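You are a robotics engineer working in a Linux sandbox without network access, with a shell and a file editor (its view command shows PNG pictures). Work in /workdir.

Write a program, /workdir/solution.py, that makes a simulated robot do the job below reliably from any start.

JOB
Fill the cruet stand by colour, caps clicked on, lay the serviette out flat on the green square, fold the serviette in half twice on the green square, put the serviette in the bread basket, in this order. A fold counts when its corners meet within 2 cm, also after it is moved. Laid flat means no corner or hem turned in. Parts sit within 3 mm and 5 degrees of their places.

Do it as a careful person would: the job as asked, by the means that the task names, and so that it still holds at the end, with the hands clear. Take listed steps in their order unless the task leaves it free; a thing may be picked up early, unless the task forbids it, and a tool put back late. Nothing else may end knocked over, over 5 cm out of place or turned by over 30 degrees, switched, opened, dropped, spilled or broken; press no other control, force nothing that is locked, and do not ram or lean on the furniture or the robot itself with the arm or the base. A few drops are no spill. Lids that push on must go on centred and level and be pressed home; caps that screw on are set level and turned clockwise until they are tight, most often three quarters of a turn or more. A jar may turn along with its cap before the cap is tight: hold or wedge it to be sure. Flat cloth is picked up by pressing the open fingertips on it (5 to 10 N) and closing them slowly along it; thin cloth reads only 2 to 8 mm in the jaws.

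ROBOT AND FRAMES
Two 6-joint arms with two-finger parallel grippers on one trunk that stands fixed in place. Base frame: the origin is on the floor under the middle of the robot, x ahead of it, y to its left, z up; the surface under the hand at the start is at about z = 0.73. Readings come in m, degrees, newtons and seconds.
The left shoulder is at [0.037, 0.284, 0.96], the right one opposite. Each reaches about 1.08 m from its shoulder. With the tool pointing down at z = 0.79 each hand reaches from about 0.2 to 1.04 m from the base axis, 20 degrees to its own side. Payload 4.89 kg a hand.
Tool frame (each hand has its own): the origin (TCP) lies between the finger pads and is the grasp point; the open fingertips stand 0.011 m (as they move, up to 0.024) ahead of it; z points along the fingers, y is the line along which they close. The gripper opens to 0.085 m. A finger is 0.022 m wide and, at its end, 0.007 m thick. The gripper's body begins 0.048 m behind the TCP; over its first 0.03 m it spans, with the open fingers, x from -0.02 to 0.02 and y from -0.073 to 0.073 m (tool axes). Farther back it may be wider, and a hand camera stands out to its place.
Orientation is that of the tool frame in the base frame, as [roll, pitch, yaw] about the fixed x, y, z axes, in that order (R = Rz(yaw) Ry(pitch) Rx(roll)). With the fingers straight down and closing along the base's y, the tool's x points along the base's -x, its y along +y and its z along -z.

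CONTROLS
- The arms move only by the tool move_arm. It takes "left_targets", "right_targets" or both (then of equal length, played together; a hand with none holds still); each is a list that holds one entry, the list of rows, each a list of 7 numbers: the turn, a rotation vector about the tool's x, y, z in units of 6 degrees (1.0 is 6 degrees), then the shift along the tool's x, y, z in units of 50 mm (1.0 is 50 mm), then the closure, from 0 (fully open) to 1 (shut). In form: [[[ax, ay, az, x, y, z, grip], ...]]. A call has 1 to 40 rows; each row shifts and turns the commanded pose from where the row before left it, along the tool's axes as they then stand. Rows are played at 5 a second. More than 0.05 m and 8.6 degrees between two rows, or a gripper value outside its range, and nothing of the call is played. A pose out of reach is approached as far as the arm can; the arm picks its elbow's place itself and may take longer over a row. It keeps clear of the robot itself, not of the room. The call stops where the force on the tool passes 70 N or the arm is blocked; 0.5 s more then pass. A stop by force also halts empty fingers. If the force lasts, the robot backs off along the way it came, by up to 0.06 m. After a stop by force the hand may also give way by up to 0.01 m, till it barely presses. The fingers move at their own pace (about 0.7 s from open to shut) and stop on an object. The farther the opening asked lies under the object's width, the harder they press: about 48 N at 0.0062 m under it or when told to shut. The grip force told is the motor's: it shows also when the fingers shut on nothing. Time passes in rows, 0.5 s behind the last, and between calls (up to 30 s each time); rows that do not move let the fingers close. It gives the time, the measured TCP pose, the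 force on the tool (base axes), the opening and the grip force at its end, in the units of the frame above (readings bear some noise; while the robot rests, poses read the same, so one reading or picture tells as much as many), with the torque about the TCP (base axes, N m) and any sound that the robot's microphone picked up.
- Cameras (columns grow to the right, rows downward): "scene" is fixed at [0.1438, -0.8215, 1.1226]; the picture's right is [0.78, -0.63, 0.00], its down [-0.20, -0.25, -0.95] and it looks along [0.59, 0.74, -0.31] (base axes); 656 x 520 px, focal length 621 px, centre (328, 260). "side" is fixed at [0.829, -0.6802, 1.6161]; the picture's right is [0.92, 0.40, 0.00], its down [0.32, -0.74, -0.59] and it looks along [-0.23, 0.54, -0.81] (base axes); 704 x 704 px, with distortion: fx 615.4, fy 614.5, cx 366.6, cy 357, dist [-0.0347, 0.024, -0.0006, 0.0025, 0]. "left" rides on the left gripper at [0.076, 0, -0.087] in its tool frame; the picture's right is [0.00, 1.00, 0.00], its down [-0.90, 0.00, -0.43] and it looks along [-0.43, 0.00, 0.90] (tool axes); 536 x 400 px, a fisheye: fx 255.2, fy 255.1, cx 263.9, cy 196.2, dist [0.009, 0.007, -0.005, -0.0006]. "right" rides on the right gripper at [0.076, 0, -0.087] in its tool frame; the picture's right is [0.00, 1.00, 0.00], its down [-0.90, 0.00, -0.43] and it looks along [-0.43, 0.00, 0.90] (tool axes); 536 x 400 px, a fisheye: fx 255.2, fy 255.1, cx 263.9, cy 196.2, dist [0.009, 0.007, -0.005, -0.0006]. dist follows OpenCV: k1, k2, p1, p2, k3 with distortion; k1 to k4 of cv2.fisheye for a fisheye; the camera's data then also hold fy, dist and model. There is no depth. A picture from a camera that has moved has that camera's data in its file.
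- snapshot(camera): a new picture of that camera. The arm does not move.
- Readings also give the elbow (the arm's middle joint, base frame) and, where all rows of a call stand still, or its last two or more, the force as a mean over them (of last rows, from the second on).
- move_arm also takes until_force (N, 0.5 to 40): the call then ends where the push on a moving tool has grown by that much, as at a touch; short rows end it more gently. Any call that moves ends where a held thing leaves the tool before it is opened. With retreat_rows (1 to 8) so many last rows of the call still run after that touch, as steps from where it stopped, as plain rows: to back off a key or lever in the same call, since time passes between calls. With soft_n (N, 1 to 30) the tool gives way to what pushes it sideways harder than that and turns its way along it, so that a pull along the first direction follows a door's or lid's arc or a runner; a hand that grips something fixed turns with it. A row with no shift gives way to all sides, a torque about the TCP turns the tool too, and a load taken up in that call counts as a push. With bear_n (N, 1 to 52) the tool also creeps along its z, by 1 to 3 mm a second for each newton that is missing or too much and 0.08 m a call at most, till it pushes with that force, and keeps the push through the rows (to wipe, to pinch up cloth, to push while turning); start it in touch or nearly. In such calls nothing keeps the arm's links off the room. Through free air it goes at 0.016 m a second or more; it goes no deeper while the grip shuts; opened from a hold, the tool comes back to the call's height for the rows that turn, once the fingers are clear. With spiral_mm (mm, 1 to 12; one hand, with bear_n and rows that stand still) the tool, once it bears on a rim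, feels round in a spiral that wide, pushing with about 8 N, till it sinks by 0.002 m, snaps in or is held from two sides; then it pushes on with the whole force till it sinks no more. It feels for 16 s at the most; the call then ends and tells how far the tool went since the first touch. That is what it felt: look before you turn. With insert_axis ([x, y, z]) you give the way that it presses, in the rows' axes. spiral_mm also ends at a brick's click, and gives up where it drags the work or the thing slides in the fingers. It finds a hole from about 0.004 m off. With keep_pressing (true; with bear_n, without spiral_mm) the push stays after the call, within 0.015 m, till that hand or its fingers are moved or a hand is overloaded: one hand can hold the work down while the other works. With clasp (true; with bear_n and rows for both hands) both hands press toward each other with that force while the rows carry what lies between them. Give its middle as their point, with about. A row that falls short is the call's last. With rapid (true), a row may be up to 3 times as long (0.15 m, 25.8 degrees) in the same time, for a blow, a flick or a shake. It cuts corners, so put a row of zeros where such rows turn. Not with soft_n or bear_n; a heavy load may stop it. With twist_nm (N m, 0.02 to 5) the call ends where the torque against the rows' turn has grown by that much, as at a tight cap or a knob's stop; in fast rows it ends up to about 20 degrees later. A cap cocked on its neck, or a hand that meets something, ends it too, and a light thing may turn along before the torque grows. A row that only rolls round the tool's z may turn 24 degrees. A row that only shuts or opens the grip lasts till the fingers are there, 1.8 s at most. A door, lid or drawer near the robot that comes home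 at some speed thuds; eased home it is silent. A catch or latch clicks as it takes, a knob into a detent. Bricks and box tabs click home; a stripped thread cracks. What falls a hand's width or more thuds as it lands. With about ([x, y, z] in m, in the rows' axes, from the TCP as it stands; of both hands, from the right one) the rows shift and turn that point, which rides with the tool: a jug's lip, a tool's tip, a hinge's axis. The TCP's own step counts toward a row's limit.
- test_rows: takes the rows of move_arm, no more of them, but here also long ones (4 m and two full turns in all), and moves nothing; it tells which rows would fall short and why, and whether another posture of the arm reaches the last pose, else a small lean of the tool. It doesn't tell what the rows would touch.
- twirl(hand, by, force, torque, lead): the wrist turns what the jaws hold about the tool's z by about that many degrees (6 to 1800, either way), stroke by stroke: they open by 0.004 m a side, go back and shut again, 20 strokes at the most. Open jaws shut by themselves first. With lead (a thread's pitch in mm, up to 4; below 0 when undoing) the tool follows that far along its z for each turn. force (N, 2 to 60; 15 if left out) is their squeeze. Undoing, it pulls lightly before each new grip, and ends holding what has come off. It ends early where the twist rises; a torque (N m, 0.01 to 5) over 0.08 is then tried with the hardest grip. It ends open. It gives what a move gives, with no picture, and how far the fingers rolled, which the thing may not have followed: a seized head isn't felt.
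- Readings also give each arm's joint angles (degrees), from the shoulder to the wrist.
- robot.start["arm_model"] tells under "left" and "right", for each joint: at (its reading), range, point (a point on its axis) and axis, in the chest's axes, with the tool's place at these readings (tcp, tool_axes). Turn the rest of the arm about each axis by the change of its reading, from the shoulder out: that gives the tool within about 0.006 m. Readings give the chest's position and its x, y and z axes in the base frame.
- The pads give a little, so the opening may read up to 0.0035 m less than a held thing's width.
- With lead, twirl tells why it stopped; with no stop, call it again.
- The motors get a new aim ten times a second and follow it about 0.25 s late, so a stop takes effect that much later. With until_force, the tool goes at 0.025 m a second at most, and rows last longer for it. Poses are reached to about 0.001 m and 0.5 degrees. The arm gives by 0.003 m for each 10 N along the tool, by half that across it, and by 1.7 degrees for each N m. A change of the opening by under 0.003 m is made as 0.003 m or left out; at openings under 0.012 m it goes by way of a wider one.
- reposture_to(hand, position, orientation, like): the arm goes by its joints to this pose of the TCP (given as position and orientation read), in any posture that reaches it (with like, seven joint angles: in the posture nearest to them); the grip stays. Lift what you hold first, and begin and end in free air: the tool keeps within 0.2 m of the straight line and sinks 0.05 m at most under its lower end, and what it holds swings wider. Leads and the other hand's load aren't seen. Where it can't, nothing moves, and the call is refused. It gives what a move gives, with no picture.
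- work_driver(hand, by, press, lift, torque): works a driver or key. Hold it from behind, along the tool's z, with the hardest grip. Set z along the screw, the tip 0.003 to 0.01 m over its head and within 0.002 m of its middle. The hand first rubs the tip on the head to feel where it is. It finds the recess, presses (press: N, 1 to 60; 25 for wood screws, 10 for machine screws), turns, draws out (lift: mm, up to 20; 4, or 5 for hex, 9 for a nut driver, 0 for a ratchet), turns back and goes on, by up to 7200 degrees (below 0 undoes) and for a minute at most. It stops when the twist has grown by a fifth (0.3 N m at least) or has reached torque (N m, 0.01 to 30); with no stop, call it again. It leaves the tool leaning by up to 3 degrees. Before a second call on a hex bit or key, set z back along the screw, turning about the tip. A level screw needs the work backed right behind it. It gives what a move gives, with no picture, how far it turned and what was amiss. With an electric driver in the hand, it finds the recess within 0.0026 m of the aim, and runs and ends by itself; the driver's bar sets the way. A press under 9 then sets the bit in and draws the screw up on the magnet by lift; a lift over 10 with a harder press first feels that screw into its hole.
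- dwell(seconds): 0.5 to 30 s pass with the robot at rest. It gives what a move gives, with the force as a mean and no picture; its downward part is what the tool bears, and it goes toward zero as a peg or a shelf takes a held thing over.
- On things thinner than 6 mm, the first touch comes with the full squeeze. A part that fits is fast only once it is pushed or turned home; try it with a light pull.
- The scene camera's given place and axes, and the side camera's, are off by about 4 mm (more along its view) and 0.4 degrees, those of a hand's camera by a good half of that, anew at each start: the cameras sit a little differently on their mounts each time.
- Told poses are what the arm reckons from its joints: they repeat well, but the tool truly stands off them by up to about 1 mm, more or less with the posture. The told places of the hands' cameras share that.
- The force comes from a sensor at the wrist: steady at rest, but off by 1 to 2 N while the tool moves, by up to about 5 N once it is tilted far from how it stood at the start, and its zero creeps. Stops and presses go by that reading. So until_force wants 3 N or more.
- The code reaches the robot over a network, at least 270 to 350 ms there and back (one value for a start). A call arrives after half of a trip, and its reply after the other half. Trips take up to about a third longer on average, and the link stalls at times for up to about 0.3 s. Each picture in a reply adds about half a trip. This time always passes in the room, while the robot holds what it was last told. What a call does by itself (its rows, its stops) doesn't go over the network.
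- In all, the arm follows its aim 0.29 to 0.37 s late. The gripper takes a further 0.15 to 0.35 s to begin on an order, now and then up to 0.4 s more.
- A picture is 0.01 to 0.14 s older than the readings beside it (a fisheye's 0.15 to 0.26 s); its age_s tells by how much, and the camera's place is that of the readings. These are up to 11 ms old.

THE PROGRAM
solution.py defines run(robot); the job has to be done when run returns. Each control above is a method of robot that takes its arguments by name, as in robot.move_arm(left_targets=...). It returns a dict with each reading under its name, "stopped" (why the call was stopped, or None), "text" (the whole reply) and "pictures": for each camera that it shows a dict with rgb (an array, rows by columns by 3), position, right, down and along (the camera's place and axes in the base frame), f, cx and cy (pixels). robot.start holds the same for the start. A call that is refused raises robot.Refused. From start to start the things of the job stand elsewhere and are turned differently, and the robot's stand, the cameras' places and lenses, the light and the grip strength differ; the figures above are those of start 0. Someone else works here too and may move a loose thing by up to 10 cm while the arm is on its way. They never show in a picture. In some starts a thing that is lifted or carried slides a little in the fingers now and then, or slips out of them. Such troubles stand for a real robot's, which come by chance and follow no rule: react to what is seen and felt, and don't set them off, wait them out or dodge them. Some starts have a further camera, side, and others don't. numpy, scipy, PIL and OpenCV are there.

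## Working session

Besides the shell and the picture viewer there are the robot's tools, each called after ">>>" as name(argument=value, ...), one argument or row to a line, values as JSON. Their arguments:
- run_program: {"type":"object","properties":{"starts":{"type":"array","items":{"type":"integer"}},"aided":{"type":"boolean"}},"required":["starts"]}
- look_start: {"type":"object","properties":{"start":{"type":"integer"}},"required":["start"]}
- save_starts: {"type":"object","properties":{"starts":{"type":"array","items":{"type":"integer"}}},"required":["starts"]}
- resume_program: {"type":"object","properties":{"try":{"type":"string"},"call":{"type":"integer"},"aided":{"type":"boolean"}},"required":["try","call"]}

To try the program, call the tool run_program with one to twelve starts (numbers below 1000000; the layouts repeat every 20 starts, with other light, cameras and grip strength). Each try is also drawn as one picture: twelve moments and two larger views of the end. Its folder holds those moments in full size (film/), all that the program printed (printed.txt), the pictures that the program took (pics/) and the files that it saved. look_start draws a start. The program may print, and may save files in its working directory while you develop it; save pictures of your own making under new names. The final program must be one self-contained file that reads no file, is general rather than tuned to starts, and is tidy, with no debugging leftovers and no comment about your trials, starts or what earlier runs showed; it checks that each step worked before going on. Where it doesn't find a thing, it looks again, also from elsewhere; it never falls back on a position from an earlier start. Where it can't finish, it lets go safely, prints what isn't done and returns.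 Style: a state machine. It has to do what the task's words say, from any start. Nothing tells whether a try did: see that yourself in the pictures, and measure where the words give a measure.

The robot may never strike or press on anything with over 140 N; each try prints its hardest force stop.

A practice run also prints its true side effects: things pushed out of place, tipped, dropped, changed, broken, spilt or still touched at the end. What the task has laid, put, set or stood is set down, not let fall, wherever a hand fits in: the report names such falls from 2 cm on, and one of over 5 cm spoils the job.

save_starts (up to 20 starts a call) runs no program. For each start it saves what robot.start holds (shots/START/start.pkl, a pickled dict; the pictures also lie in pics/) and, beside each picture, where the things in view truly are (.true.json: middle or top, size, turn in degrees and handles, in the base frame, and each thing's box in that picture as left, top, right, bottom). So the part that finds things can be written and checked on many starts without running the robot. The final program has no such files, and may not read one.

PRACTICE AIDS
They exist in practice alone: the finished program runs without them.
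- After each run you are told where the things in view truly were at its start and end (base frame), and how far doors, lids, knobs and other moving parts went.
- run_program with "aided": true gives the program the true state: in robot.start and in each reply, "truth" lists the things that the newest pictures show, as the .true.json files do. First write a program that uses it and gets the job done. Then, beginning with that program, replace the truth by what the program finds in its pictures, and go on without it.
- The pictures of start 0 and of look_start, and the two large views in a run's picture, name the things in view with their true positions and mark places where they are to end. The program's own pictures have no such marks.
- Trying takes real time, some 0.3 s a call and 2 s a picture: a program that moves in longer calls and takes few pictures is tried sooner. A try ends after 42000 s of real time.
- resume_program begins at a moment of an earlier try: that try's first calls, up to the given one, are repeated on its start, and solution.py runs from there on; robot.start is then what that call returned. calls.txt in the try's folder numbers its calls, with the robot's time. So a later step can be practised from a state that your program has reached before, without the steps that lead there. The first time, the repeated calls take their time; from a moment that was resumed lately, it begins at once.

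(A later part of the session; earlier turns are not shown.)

View /tmp/a1.png

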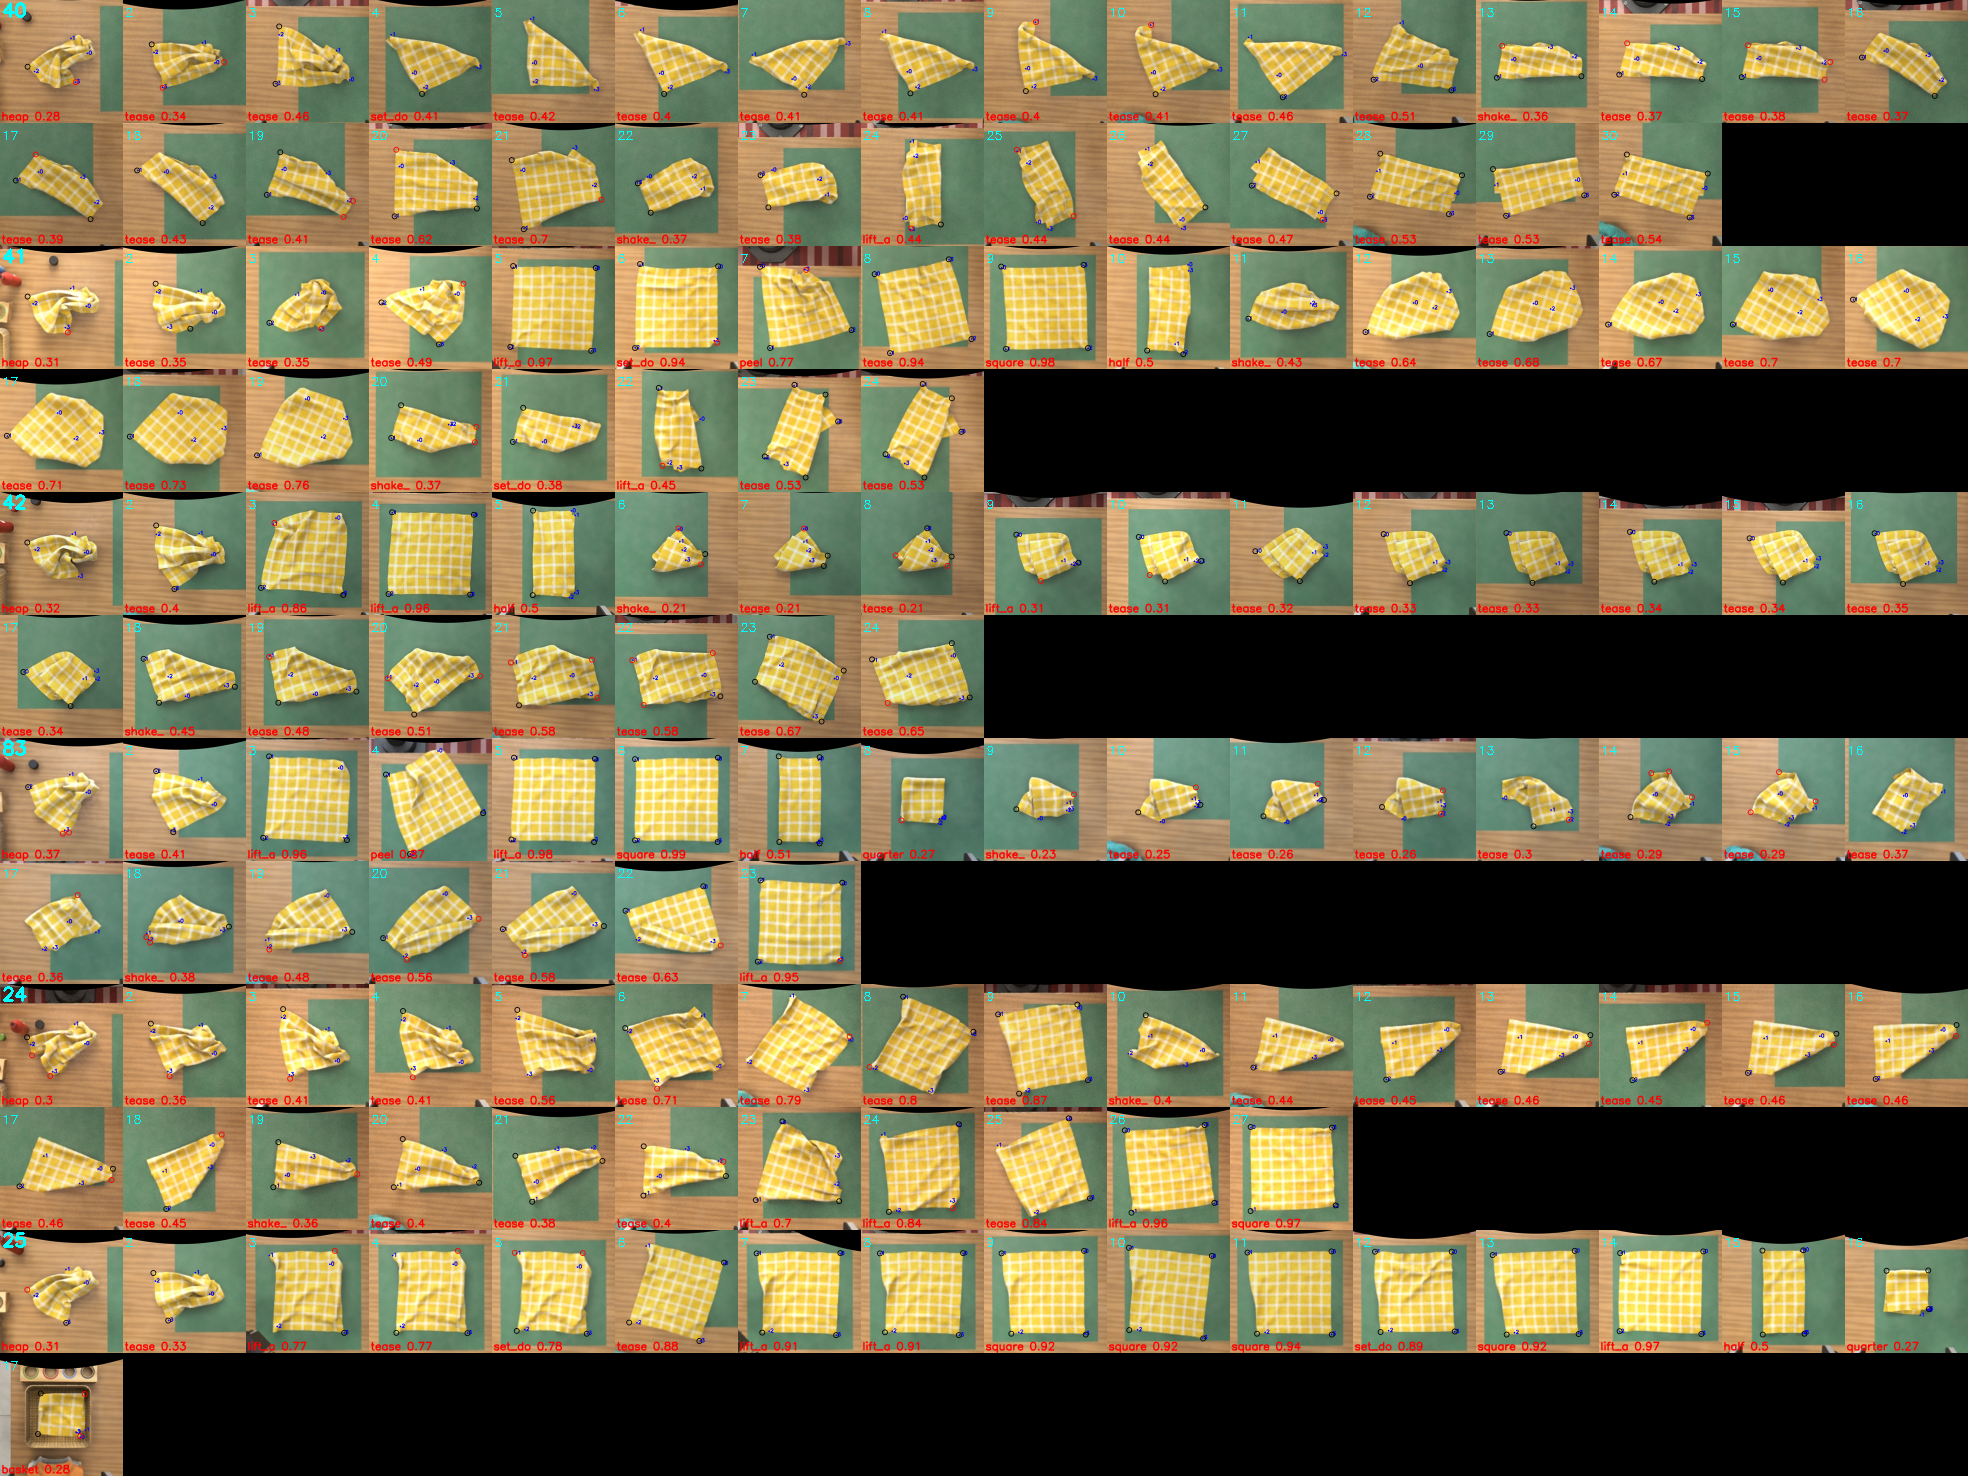

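View /tmp/a.png

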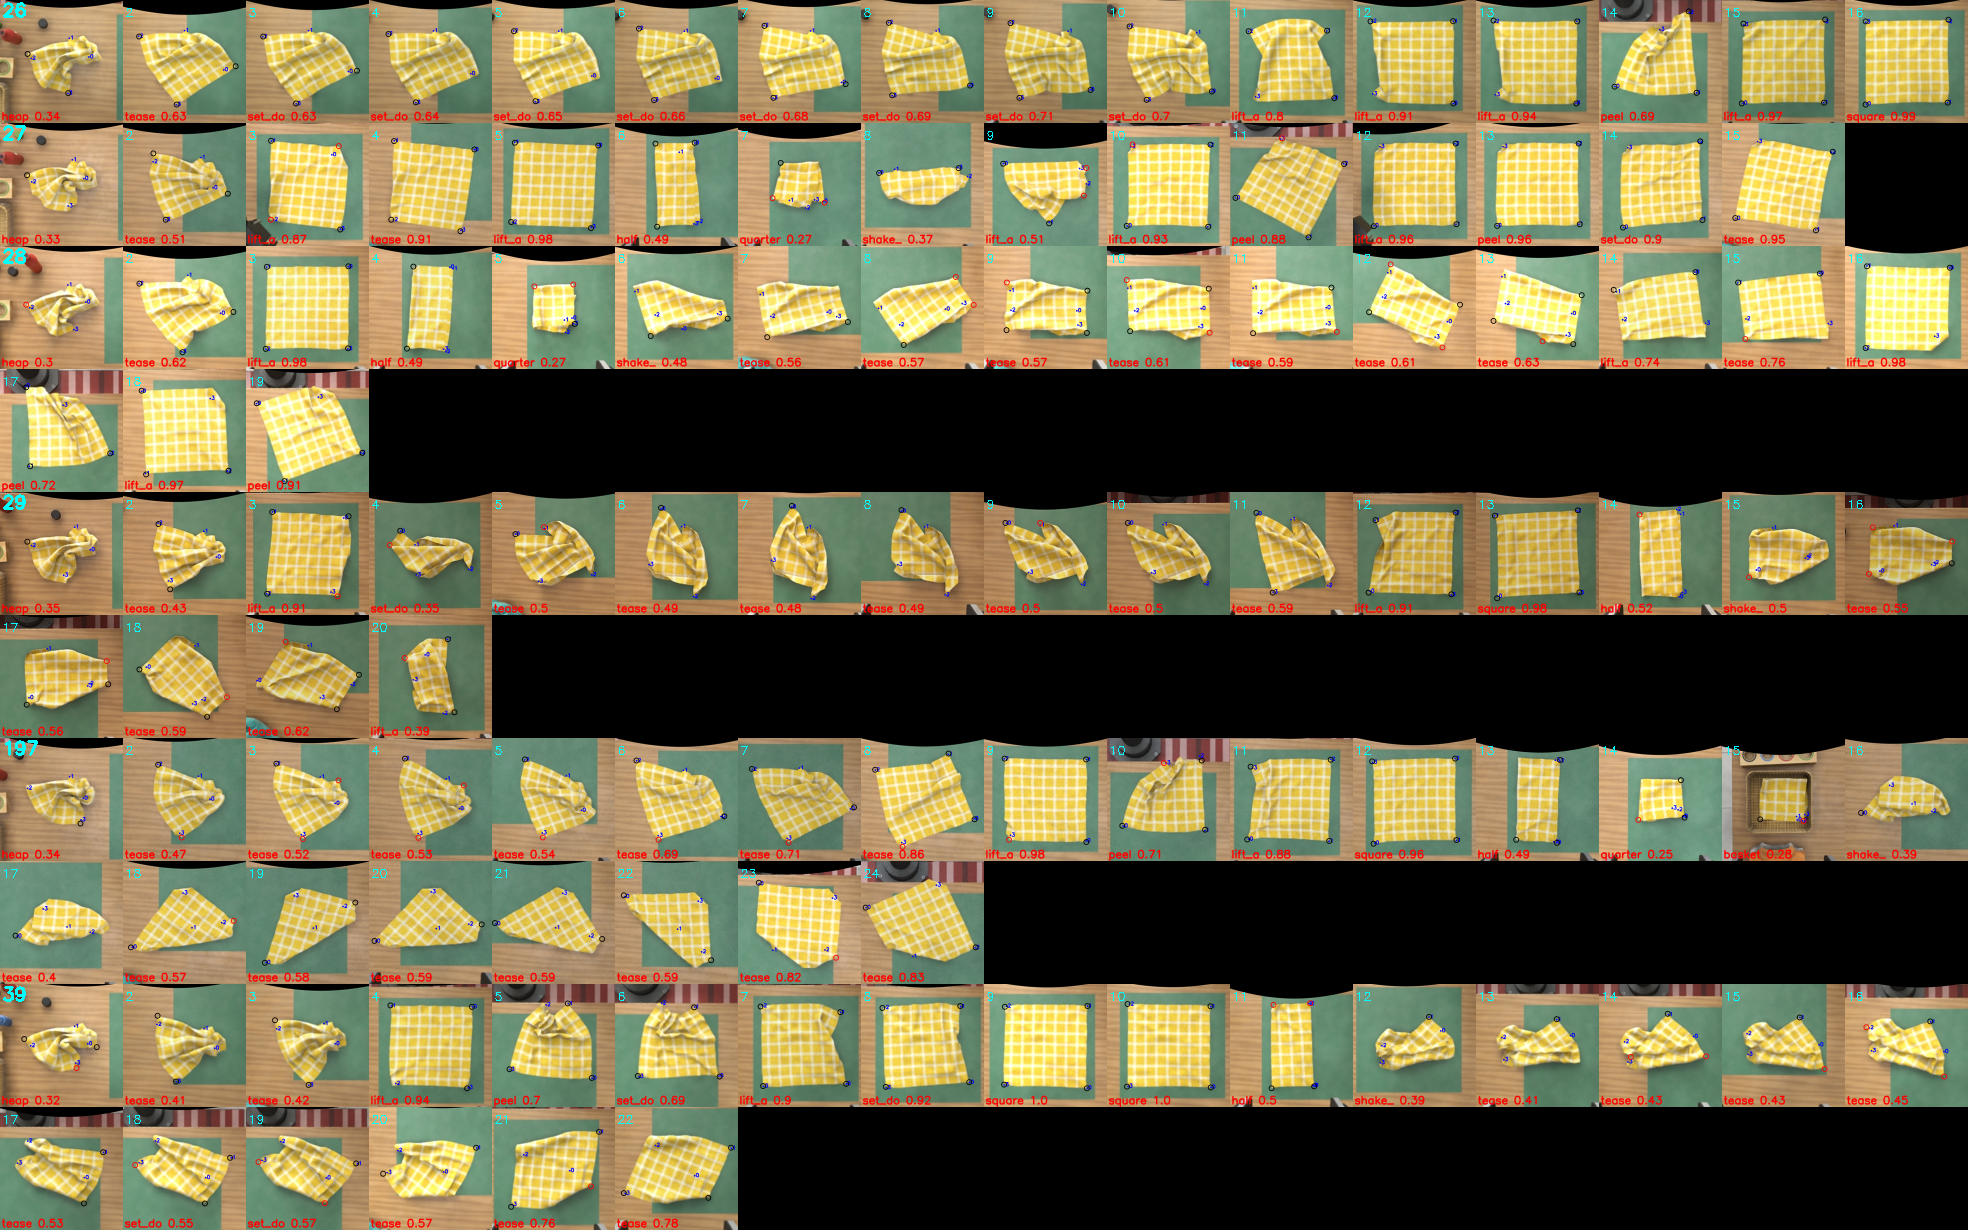

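```bash
cd /workdir; ls; ls dev; wc -l dev/*.py; cat dev/p7_cloth.py
```

```text
dev
log.txt
pics
runs
shots
solution.py
start0
base.py
cam.py
chk.sh
data.py
e1.py
e10.py
e2.py
e3.py
e4.py
e5.py
e6.py
e7.py
e8.py
e9.py
fake.py
fake2.py
lab.py
lab2.py
lab3.py
lab4.py
looks.py
mk.sh
old2_p3.py
old2_p7.py
old_p7.py
p0_head.py
p1_motion.py
p2_vision.py
p3_cloth_vision.py
p4_green.py
p7_cloth.py
p8_job.py
replay.py
show.py
signed.py
spy.py
sumry.py
t_corner.py
t_fold.py
v9.py
variants.py
    60 dev/base.py
    33 dev/cam.py
     7 dev/data.py
    16 dev/e1.py
    10 dev/e10.py
    78 dev/e2.py
   150 dev/e3.py
    24 dev/e4.py
    18 dev/e5.py
    13 dev/e6.py
    22 dev/e7.py
    21 dev/e8.py
    40 dev/e9.py
    21 dev/fake.py
    30 dev/fake2.py
    93 dev/lab.py
    39 dev/lab2.py
    20 dev/lab3.py
    34 dev/lab4.py
     8 dev/looks.py
   136 dev/old2_p3.py
   365 dev/old2_p7.py
   322 dev/old_p7.py
    52 dev/p0_head.py
   187 dev/p1_motion.py
   129 dev/p2_vision.py
   170 dev/p3_cloth_vision.py
    78 dev/p4_green.py
   463 dev/p7_cloth.py
    61 dev/p8_job.py
    18 dev/replay.py
     8 dev/show.py
    16 dev/signed.py
    21 dev/spy.py
    12 dev/sumry.py
    14 dev/t_corner.py
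    23 dev/t_fold.py
     7 dev/v9.py
     1 dev/variants.py
  2820 total
# ---------------------------------------------------------------- handling the serviette

PINCH = 0.04                # the opening from which a corner or hem is pinched up
FOLD_PINCH = 0.046          # the same for a fold line
WIDE_PINCH = 0.054          # and for two loose layers
ONE_LAYER = 0.0015          # the jaws read at least this much on a pinched-up layer
TWO_LAYERS = 0.0022
CORNER_GRIP = 0.036         # from a corner's tip to where it is pinched
CORNER_PRESS = 0.024        # and to where a fingertip slides it
FOLD_LEADS = (0.007, 0.005)     # the half that lands underneath is taken this much longer, as it bends round farther
LOOK_HEIGHT = 0.44
SIGN = {"left": 1, "right": -1}


class Slipped(Exception):
    """The cloth isn't in the fingers as it should be."""


class Fingers:
    """What one or both hands do to cloth that lies on the table."""

    def __init__(self, arms):
        self.arms = arms

    def pose(self, hand, xy, height, yaw, lean=(0, 0), opening=0.0, level=False):
        """Fingertips at a height over xy; level keeps both of them equally high when the arm must lean to reach."""
        pose = Pose(np.zeros(3), yaw, tuple(lean), opening).tip_at(at(xy, TABLE + height))
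        way = heading(yaw) * np.sign(heading(yaw) @ (xy - self.arms.base[hand][:2])) if level else None
        return self.arms.within_reach(hand, pose, way)

    def track(self, hand, spots, yaws):
        """Poses of the shut fingertips on the table, all with the lean that the farthest of them needs."""
        lean = max((self.pose(hand, xy, 0, 0).lean for xy in spots), key=np.linalg.norm)
        return [self.pose(hand, xy, 0, yaw, lean) for xy, yaw in zip(spots, np.broadcast_to(yaws, len(spots)))]

    def approach(self, poses):
        """Brings the fingertips to just over the table at these poses; false if something is in their way."""
        arms = self.arms
        if len(poses) == 1:
            arms.park(other(*poses))
        if (arms.move({h: arms.over(h, pose.raised(0.04)) + [pose.raised(0.03)] for h, pose in poses.items()})
                or arms.move({h: [pose.raised(0.012), pose.raised(0.004)] for h, pose in poses.items()})):
            arms.rise(poses, 0.05)
            return False
        return True

    def press(self, hands, force):
        for _ in range(3):
            self.arms.move({h: self.arms.aim[h] for h in hands}, rows=4, bear_n=force)
            if all(self.arms.force(h)[2] > 0.4 * force for h in hands):
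                break

    def slide(self, tracks, step=0.02):
        """Presses the shut fingertips on the cloth and slides it along the table."""
        arms = self.arms
        if self.approach({h: track[0] for h, track in tracks.items()}):
            self.press(tracks, 6)
            legs = {h: [pose.raised(arms.aim[h].p[2] - track[0].p[2]) for pose in track[1:]] for h, track in tracks.items()}
            arms.move(legs, step, bear_n=6)
            arms.rise(tracks, 0.04, 0.02)

    def holds(self, hand):
        return self.arms.aim[hand].opening < 0.001 and 0.0005 < self.arms.width(hand) < 0.02

    def pinch(self, hand, pose, force=9, drift=(0, 0), least=ONE_LAYER):
        """Presses the open fingertips on the cloth and shuts them along it, rocking a little, while the hand drifts."""
        arms = self.arms
        self.press([hand], force)
        aim = arms.aim[hand]
        steps = [replace(aim.spread(pose.opening * (1 - k / 10)).shifted(at(drift, 0) * k / 10), yaw=aim.yaw + k % 2)
                 for k in range(1, 11)]
        if arms.move({hand: steps + steps[-1:]}) or arms.width(hand) < least:
            raise Slipped

    def unpinch(self, shifts):
        """Opens the fingers while they press on the table, which draws the pinched fold flat again."""
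        arms = self.arms
        self.press(shifts, 4)
        steps = {h: [replace(arms.aim[h].spread(WIDE_PINCH * k / 8).shifted(at(shift, 0) * k / 8), yaw=arms.aim[h].yaw + k % 2)
                     for k in (1, 2, 3, 4, 5, 6, 7, 8, 8)] for h, shift in shifts.items()}
        arms.move(steps)
        arms.rise(shifts, 0.04, 0.015)

    def carry(self, legs, step, **options):
        """A move with the cloth in the fingers."""
        stopped = self.arms.move(legs, step, **options)
        if (stopped and not options) or not all(self.holds(h) for h in legs):
            raise Slipped

    def let_go(self, hands, away):
        """Opens the fingers from a fold and tips it over as they leave."""
        arms = self.arms
        arms.move({h: arms.aim[h].spread(0.02) for h in hands})
        arms.move({h: [arms.aim[h].shifted(at(run * away, rise)) for run, rise in ((0.012, 0.006), (0.03, 0.018), (0.035, 0.06))]
                   for h in hands}, 0.015)


def lay_path(end, trail, length, low):
    """Places and heights along which a hanging length of cloth is swept onto the table and drawn out to the end."""
    return [(end + run * trail, height) for run, height in
            ((length + 0.055, length + 0.012), (length - 0.015, length - 0.03), (0.012, low + 0.022), (0, low))]


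def yaws_for(turn):
    """The first and last yaw of a hand that turns by so much and ends with its fingers closing along x."""
    last = 90 if turn > 0 else -90
    return last - turn, last


class Serviette:
    """Spreads, folds and carries the serviette."""

    def __init__(self, arms, eyes):
        self.arms, self.eyes, self.fingers = arms, eyes, Fingers(arms)
        self.green = self.table_edge = self.basket = self.where = None
        self.steps = []
        self.skew = 0.0

    # ---- looking

    def find_green(self):
        for xy in ((0.62, 0.25), (0.75, 0.45), (0.55, 0.0), (0.8, 0.1)):
            for _ in range(3):
                plan = Plan(self.eyes.look("left", xy, LOOK_HEIGHT), xy, 0.45, TABLE, 0.002)
                patch = green_patch(plan)
                if patch.sum() * plan.cell ** 2 < 0.02:
                    break
                square = Square.around(plan.xy[patch])
                if abs(square.size[0] - square.size[1]) < 0.015 and square.size.min() > SIDE + 0.03:
                    return self.measure_green(plan.view, square)
                xy = square.centre + 0.5 * (square.centre - xy)
        raise Stuck("the green square is not to be seen")

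    def measure_green(self, first, square):
        views = [first] + [self.eyes.look("left", square.centre, height, yaw)
                           for height, yaw in ((LOOK_HEIGHT, 90), (0.33, 0), (LOOK_HEIGHT, -90))]
        sightings = [(view, green_edges(view, square), None) for view in views]
        shape = lambda x: Square(x[:2], np.degrees(x[2]), (x[3], x[3]))
        misfit = lambda x, view, pixels, _: shape(x).outside(view.points(pixels, TABLE))
        self.green = shape(self.eyes.calibrate("left", [s for s in sightings if len(s[1]) > 8], misfit,
                                               [*square.centre, np.radians(square.turn), square.size.mean()]))
        self.table_edge = -wood_before(View(views[1].picture, self.eyes.mount["left"]), self.green)

    def find_basket(self):
        places = [self.green.point(*place) for place in ((0.15, -0.65), (0.05, -0.4), (0, -0.8), (0.3, -0.55))]
        for xy in places if self.basket is None else [self.basket.centre] + places:
            for _ in range(3):
                basket = basket_in(self.eyes.look("right", xy, 0.36), xy)
                if basket is None:
                    break
                if gap(basket.centre, xy) < 0.04:
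                    self.basket = basket
                    return
                xy = basket.centre
        raise Stuck("the basket is not to be seen")

    def hand_for(self, xy):
        return "left" if self.green.local(xy)[1] > -0.42 else "right"

    def look(self, height=LOOK_HEIGHT):
        """Finds the cloth, first where it was last, and takes it in from above."""
        places = [self.green.point(*place) for place in ((0, -0.3), (0, 0), (0.1, -0.6), (0, 0.3), (0.25, -0.2))]
        for xy in places if self.where is None else [self.where] + places:
            for _ in range(4):
                cloth = Cloth(Plan(self.eyes.look(self.hand_for(xy), xy, height), xy, 0.32))
                if not cloth.found:
                    break
                self.where = (cloth.points.min(0) + cloth.points.max(0)) / 2
                if cloth.whole and gap(self.where, xy) < 0.07:
                    return cloth
                xy, height = self.where, height + (0 if cloth.whole else 0.04)
        raise Stuck("the serviette is not to be seen")

    def look_again(self, cloth):
        """Adds a picture from farther left, which shows whether the corners lie on the table."""
        second = self.eyes.look("left", self.where + [0, 0.14], LOOK_HEIGHT)
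        return Cloth(cloth.plan, Plan(second, self.where, 0.32))

    def on_green(self, cloth):
        return self.green.outside(cloth.outline).max() < -0.003

    def in_basket(self, cloth):
        return self.basket is not None and self.basket.outside(cloth.outline).max() < 0.005

    def on_table(self, xy, margin=0.04):
        """Whether a spot is clear of the table's near edge."""
        return self.green.local(xy)[0] > self.table_edge + margin

    # ---- spreading

    def streak(self, step):
        """How many times in a row this step was the last one taken."""
        return len(list(itertools.takewhile(step.__eq__, reversed(self.steps))))

    def spread(self, cloth):
        """One step towards a flat cloth on the green square."""
        if cloth.open and self.streak("square up") < 3 and self.square_up(cloth):
            return
        ear = cloth.dog_ear() if self.streak("lift") else None
        peels = self.steps.count("peel") - 2 * self.steps.count("shake out")
        if ear and peels < 2:
            return self.peel(*ear)
        badly_folded = self.streak("fold") and cloth.area < 0.6 * SIDE ** 2
        if ear or badly_folded or self.streak("tease") > 7 or self.hand_for(self.where) == "right":
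            return self.shake_out(cloth)
        if len(cloth.corners) > 1 and not cloth.open:
            cloth = self.look_again(cloth)
        plan = self.plan_lift(cloth)
        return self.lift_and_lay(*plan) if plan else self.tease(cloth)

    def square_up(self, cloth):
        """Slides two corners of an open cloth to their places, so that the rest is drawn flat behind them."""
        arms, green, options = self.arms, self.green, []
        tips, ideal = cloth.squared()
        shift = green.centre - tips.mean(0)
        slack = np.array([(tip - place) @ c.inward for tip, place, c in zip(tips, ideal, cloth.corners)]).clip(0)
        for i in range(4):
            pair = [i, (i + 1) % 4]
            out = heading(green.turn + 90 * round((bearing(tips[pair].mean(0) - tips.mean(0)) - green.turn) / 90))
            need, sideways = shift @ out, shift @ across(out)
            most = max(need, 0.025)
            middle = green.centre + out * np.clip(0.025 - need, 0, 0.028) - across(out) * (sideways - np.clip(sideways, -most, most))
            starts = [tips[k] + CORNER_PRESS * cloth.corners[k].inward for k in pair]
            ends = [middle + (SIDE / 2 + 0.002 - CORNER_PRESS / np.sqrt(2)) * (out + side * across(out)) for side in (-1, 1)]
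            options.append((need + 2 * slack[pair].sum(), middle, starts, ends))
        for _, middle, starts, ends in sorted(options, key=lambda option: -option[0])[:2]:
            order = np.argsort([-(start @ [0.5, 1]) for start in starts])
            tracks = {h: self.fingers.track(h, [starts[k], ends[k]], bearing(starts[k] - arms.base[h][:2]))
                      for h, k in zip(HANDS, order)}
            if all(map(self.on_table, starts)) and arms.can_go(**{h: arms.over(h, t[0]) + t[1:] for h, t in tracks.items()}):
                self.steps.append("square up")
                self.fingers.slide(tracks, 0.012)
                self.where = middle
                return True
        return False

    def tease(self, cloth):
        """Drags the cloth by a free corner, else by its rim, so that what lies tucked under it trails out."""
        self.steps.append("tease")
        green, count, options = self.green, self.streak("tease"), []
        by_rim = count % 3 == 1
        core = cloth.core(0.014)
        nearest = cloth.outline[np.argmin(cloth.outline @ green.axes[0])]
        room = Square(green.point(0.02, -0.03), green.turn, (0.32, 0.48))
        for way in map(heading, range(0, 360, 15)):
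            grips = [(c.tip + CORNER_PRESS * c.inward, -(c.ahead, c.behind)[k] @ way + 0.3 * ((count + k) % 2))
                     for c in cloth.corners if -c.inward @ way > 0.2 for k in (0, 1)]
            if not grips or by_rim:
                grips = [(core[np.argmax(core @ way)], -2.0 if cloth.corners and not by_rim else 0.0)]
            for start, merit in grips:
                runs = [run for run in np.arange(0.04, 0.25, 0.01) if room.outside(start + run * way) < 0
                        and (way @ green.axes[0] >= 0 or self.on_table(nearest + run * way))]
                if runs and self.on_table(start, 0.015):
                    end = start + max(runs) * way
                    options.append((merit + 5 * max(runs) - gap(end, green.point(0.05, 0)), start, end))
        if not options:
            raise Stuck("the serviette lies where it can't be dragged")
        _, start, end = max(options, key=lambda option: option[0])
        self.fingers.slide({"left": self.fingers.track("left", [start, end], wrap(bearing(end - start) + 90, 180))})
        self.where = self.where + 0.8 * (end - start)

    def peel(self, spot, out):
        """Draws a corner that is folded under out over the table's edge and back, which strips it open."""
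        self.steps.append("peel")
        green = self.green
        turn = wrap(green.turn + 180 - bearing(out))
        shares = np.linspace(0, 1, 2 + int(abs(turn) / 25))
        pivot, radius = green.point(0.01, 0), 0.19
        arc = [pivot + radius * heading(bearing(out) + share * turn) for share in shares[1:]]
        first, last = yaws_for(turn)
        spots = [spot] + arc + [green.point(self.table_edge + run, 0) for run in (0.008, 0.02, 0.032, 0.044, 0.06)]
        self.fingers.slide({"left": self.fingers.track("left", spots, list(first + shares * turn) + 5 * [last])})
        self.where = green.centre

    def shake_out(self, cloth):
        """Lifts the cloth by one spot of its rim, so that its folds fall open."""
        self.steps.append("shake out")
        box, core, hand = cloth.box(), cloth.core(0.02), self.hand_for(self.where)
        out = box.axes[np.argmin(box.size)]
        out = out * np.sign(out.sum())
        spot, floor = box.centre + out * box.size.min() / 2, 0.0
        if self.basket is not None and self.basket.outside(core).min() < -0.04:
            spot, floor = self.basket.centre, 0.006
        spot = core[np.argmin(np.linalg.norm(core - spot, axis=1))]
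        first, last = yaws_for(wrap(90 - bearing(out)))
        grip = self.fingers.pose(hand, spot, floor, first, opening=PINCH, level=True)
        if self.fingers.approach({hand: grip}):
            self.fingers.pinch(hand, grip)
            self.sweep(hand, last)

    def sweep(self, hand, yaw):
        """Lays what hangs from one hand out along the table."""
        arms, fingers, aside = self.arms, self.fingers, self.green.axes[1]
        end, aim = self.green.point(0.02, 0.15 if hand == "left" else -0.05), arms.aim[hand]
        up = arms.within_reach(hand, aim.raised(max(TABLE + 0.34 - aim.tip[2], 0)))
        fingers.carry({hand: [up] + [fingers.pose(hand, xy, height, yaw) for xy, height in lay_path(end, -aside, 0.33, 0.003)]}, 0.035)
        fingers.unpinch({hand: (0, 0)})
        self.where = end - 0.17 * aside

    def plan_lift(self, cloth):
        """The best way for both hands to take two corners of one hem and lay the cloth down again, or None."""
        arms, plans = self.arms, []
        for a, b in cloth.hems():
            for corners, beyond in (({"left": a, "right": b}, 1), ({"left": b, "right": a}, -1)):
                turn = wrap(bearing(corners["left"].tip - corners["right"].tip) - 90)
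                if -105 < turn < 75 and all(self.on_table(c.tip + CORNER_GRIP * c.inward, 0.03) for c in (a, b)):
                    merit = min(a.match, b.match) + 0.15 * beyond - abs(turn) / 500 - 20 * max(a.height, b.height)
                    plans.append((merit, corners, beyond, turn))
        for _, corners, beyond, turn in sorted(plans, key=lambda plan: -plan[0]):
            crowd = np.clip((0.26 - gap(corners["left"].tip, corners["right"].tip)) * 170, 0, 24)
            grips, drifts, yaws = {}, {}, {}
            for hand, corner in corners.items():
                spot, yaw = corner.tip + CORNER_GRIP * corner.inward, -SIGN[hand] * (90 - 45 * beyond)
                start = yaw + turn + wrap(bearing(corner.inward) - yaw - turn)
                azimuth = bearing(spot - arms.base[hand][:2])
                flip = 0 if abs(start - azimuth) < 145 else -180 * np.sign(start - azimuth)
                grips[hand] = self.fingers.pose(hand, spot, 0, start + flip, crowd * corner.inward, PINCH, True)
                drifts[hand] = -SIGN[hand] * beyond * across(corner.inward) * PINCH / 2
                yaws[hand] = yaw + flip
            for aside in (0, -0.07, -0.14, -0.21):
                lay = Lay(self.fingers, self.green, self.green.point(0.02 * beyond, aside), beyond, yaws)
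                lift, down = lay.lift(grips), lay.down(SIDE - 0.04)
                if arms.can_go(**{h: arms.over(h, grips[h])[1:] + lift[h] + down[h] for h in HANDS}):
                    return grips, drifts, lay
        return None

    def lift_and_lay(self, grips, drifts, lay):
        """Lifts the cloth by two corners, draws their hem taut and lays it down with the rest trailing out behind."""
        self.steps.append("lift")
        arms, fingers = self.arms, self.fingers
        if not fingers.approach(grips):
            return
        for hand in HANDS:
            fingers.pinch(hand, grips[hand], drift=drifts[hand])
        fingers.carry(lay.lift({h: arms.aim[h] for h in HANDS}), 0.035)
        fingers.carry(lay.top(SIDE - 0.02), 0.005, until_force=3)
        fingers.carry(lay.down(gap(arms.measured("left").tip, arms.measured("right").tip) - 0.005), 0.03)
        fingers.unpinch({h: 0.025 * unit(SIGN[h] * self.green.axes[1] - lay.trail) for h in HANDS})
        self.where = lay.centre

    def set_down(self):
        """After a slip, lays down whatever the hands still hold and takes them clear."""
        arms, fingers = self.arms, self.fingers
        shut = [h for h in HANDS if arms.aim[h].opening < 0.001]
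        low = [h for h in shut if arms.measured(h).tip[2] < TABLE + 0.02]
        keepers = [h for h in shut if h not in low and fingers.holds(h)][:1]
        if low:
            fingers.unpinch({h: (0, 0) for h in low})
        for hand in HANDS:
            if hand not in keepers:
                arms.move({hand: arms.aim[hand].spread(PINCH).raised(0.03)})
                if keepers:
                    arms.park(hand)
        for hand in keepers:
            try:
                self.sweep(hand, float(np.clip(arms.aim[hand].yaw, -90, 90)))
            except Slipped:
                arms.move({hand: arms.aim[hand].spread(PINCH)})

    # ---- folding

    def fold_grips(self, spots, openings):
        """Grips at both ends of the line along which the cloth is to fold, leaning apart where they are close."""
        line = unit(spots["left"] - spots["right"])
        crowd = np.clip((0.2 - gap(*spots.values())) * 200, 0, 20)
        yaws = {h: wrap(bearing(line), 90) - 90 * SIGN[h] * (abs(line[1]) > abs(line[0])) for h in HANDS}
        return {h: self.fingers.pose(h, spots[h], 0, yaws[h], -SIGN[h] * crowd * line, openings[h], True) for h in HANDS}

    def lay_fold(self, grips, end, trail, low):
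        """Lifts the cloth by its pinched middle line, so that the halves hang together, and lays them down as one."""
        arms, fingers = self.arms, self.fingers
        line = grips["left"].tip[:2] - grips["right"].tip[:2]
        level, turn = across(trail) * np.sign(across(trail) @ line), wrap(bearing(line) - self.green.turn, 90)
        crowd = np.clip((0.2 - np.linalg.norm(line)) * 200, 0, 20)
        length = SIDE / 2 - FOLD_PINCH / 2
        legs = {h: [arms.aim[h].raised(0.02), arms.within_reach(h, arms.aim[h].raised(length + 0.028))] +
                [fingers.pose(h, xy + SIGN[h] * level * np.linalg.norm(line) / 2, height, grips[h].yaw - turn, -SIGN[h] * crowd * level)
                 for xy, height in lay_path(end, trail, length, low)] for h in HANDS}
        fingers.carry(legs, 0.022)
        fingers.let_go(HANDS, -trail)
        self.where = end + trail * SIDE / 5

    def fold_once(self, cloth):
        """Folds the flat cloth so that its loose hems end on the left."""
        self.steps.append("fold")
        ahead, aside = self.green.axes
        tips = np.array([c.tip for c in cloth.corners])
        middles = (tips + np.roll(tips, 1, 0)) / 2
        far, near, left, right = (middles[np.argmax(middles @ way)] for way in (ahead, -ahead, aside, -aside))
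        line = unit(far - near)
        self.skew = (right - left) @ line
        lead = FOLD_LEADS[0] * across(line)
        grips = self.fold_grips({"left": far - 0.02 * line + lead, "right": near + 0.02 * line + lead}, dict.fromkeys(HANDS, FOLD_PINCH))
        if self.fingers.approach(grips):
            for hand in HANDS:
                self.fingers.pinch(hand, grips[hand], 8 + self.steps.count("fold") % 3)
            self.lay_fold(grips, self.green.point(0, -0.135), aside, 0.008)

    def fold_twice(self, cloth):
        """Folds the half so that its corners end far left; the inner layer lags on the side that the fingers gather from."""
        self.steps.append("fold")
        fingers, green = self.fingers, self.green
        middle, along = cloth.side(green.axes[1])
        middle, down = middle + FOLD_LEADS[1] * along, -across(along)
        spots = {"left": middle + 0.026 * down, "right": middle + (cloth.box().size.min() - 0.022) * down}
        grips = self.fold_grips(spots, {"left": WIDE_PINCH, "right": FOLD_PINCH})
        drift = -along * FOLD_PINCH / 2 * self.drift_share()
        if fingers.approach(grips):
            fingers.pinch("left", grips["left"], 12, drift, TWO_LAYERS)
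            fingers.pinch("right", grips["right"], 8, drift)
            self.lay_fold(grips, green.point(-0.09, green.local(cloth.centre)[1]), green.axes[0], 0.012)

    def drift_share(self):
        return np.clip((0.005 - self.skew) / 0.0075, 0, 0.8)

    # ---- into the basket

    def put_into_basket(self, cloth):
        """Takes the folded cloth by its last fold and draws it over the rim into the basket, so that it lands flat."""
        self.steps.append("fold")
        arms, fingers, box = self.arms, self.fingers, cloth.box()
        spot = box.point(FOLD_PINCH / 2 - 0.012 - box.size[0] / 2, 0.012)
        grip = fingers.pose("right", spot, 0, box.turn + 90, opening=FOLD_PINCH, level=True)
        if not fingers.approach({"right": grip}):
            return
        fingers.pinch("right", grip, 6, box.axes[0] * FOLD_PINCH / 2)
        over = lambda out, height: fingers.pose("right", self.basket.point(0, BASKET / 2 + out), height, self.basket.turn)
        aim = arms.aim["right"]
        self.where = self.green.point(0, -0.3)
        fingers.carry({"right": [aim.raised(0.05), arms.within_reach("right", aim.raised(0.19)), over(0.14, 0.19)]}, 0.03)
        self.basket = basket_in(self.eyes.take("right"), self.basket.centre) or self.basket
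        self.where = self.basket.centre
        fingers.carry({"right": [over(out, height) for out, height in
                                 ((0.06, 0.155), (0.04, 0.15), (-0.03, 0.12), (-0.08, 0.06), (-0.125, 0.025), (-0.15, 0.01))]}, 0.018)
        arms.move({"right": arms.aim["right"].spread(0.02)})
        arms.move({"right": [arms.aim["right"].shifted(at(-0.012 * self.basket.axes[1], rise)) for rise in (0.015, 0.07)]}, 0.015)


class Lay:
    """The way of two hands that hold one hem; the cloth is to end beyond them (1) or between them and the robot (-1)."""

    def __init__(self, fingers, green, centre, beyond, yaws):
        self.fingers, self.green, self.centre, self.yaws = fingers, green, centre, yaws
        self.trail = beyond * green.axes[0]
        self.path = lay_path(centre - self.trail * (SIDE / 2 - 0.035), self.trail, SIDE - 0.025, 0.003)

    def pair(self, xy, height, apart):
        aside, crowd = self.green.axes[1], np.clip((0.21 - apart) * 200, 0, 22)
        return {h: self.fingers.pose(h, xy + SIGN[h] * aside * apart / 2, height, self.green.turn + self.yaws[h],
                                     -SIGN[h] * crowd * aside, level=height < 0.03) for h in HANDS}

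    def top(self, apart):
        return self.pair(self.path[1][0], SIDE + 0.06, apart)

    def lift(self, grips):
        top = self.top(min(gap(grips["left"].tip, grips["right"].tip) - 0.005, 0.205))
        return {h: [grips[h].raised(0.02), self.fingers.arms.within_reach(h, grips[h].raised(0.26)), top[h]] for h in HANDS}

    def down(self, apart):
        stages = [self.pair(xy, height, apart) for xy, height in self.path]
        return {h: [stage[h] for stage in stages] for h in HANDS}
```

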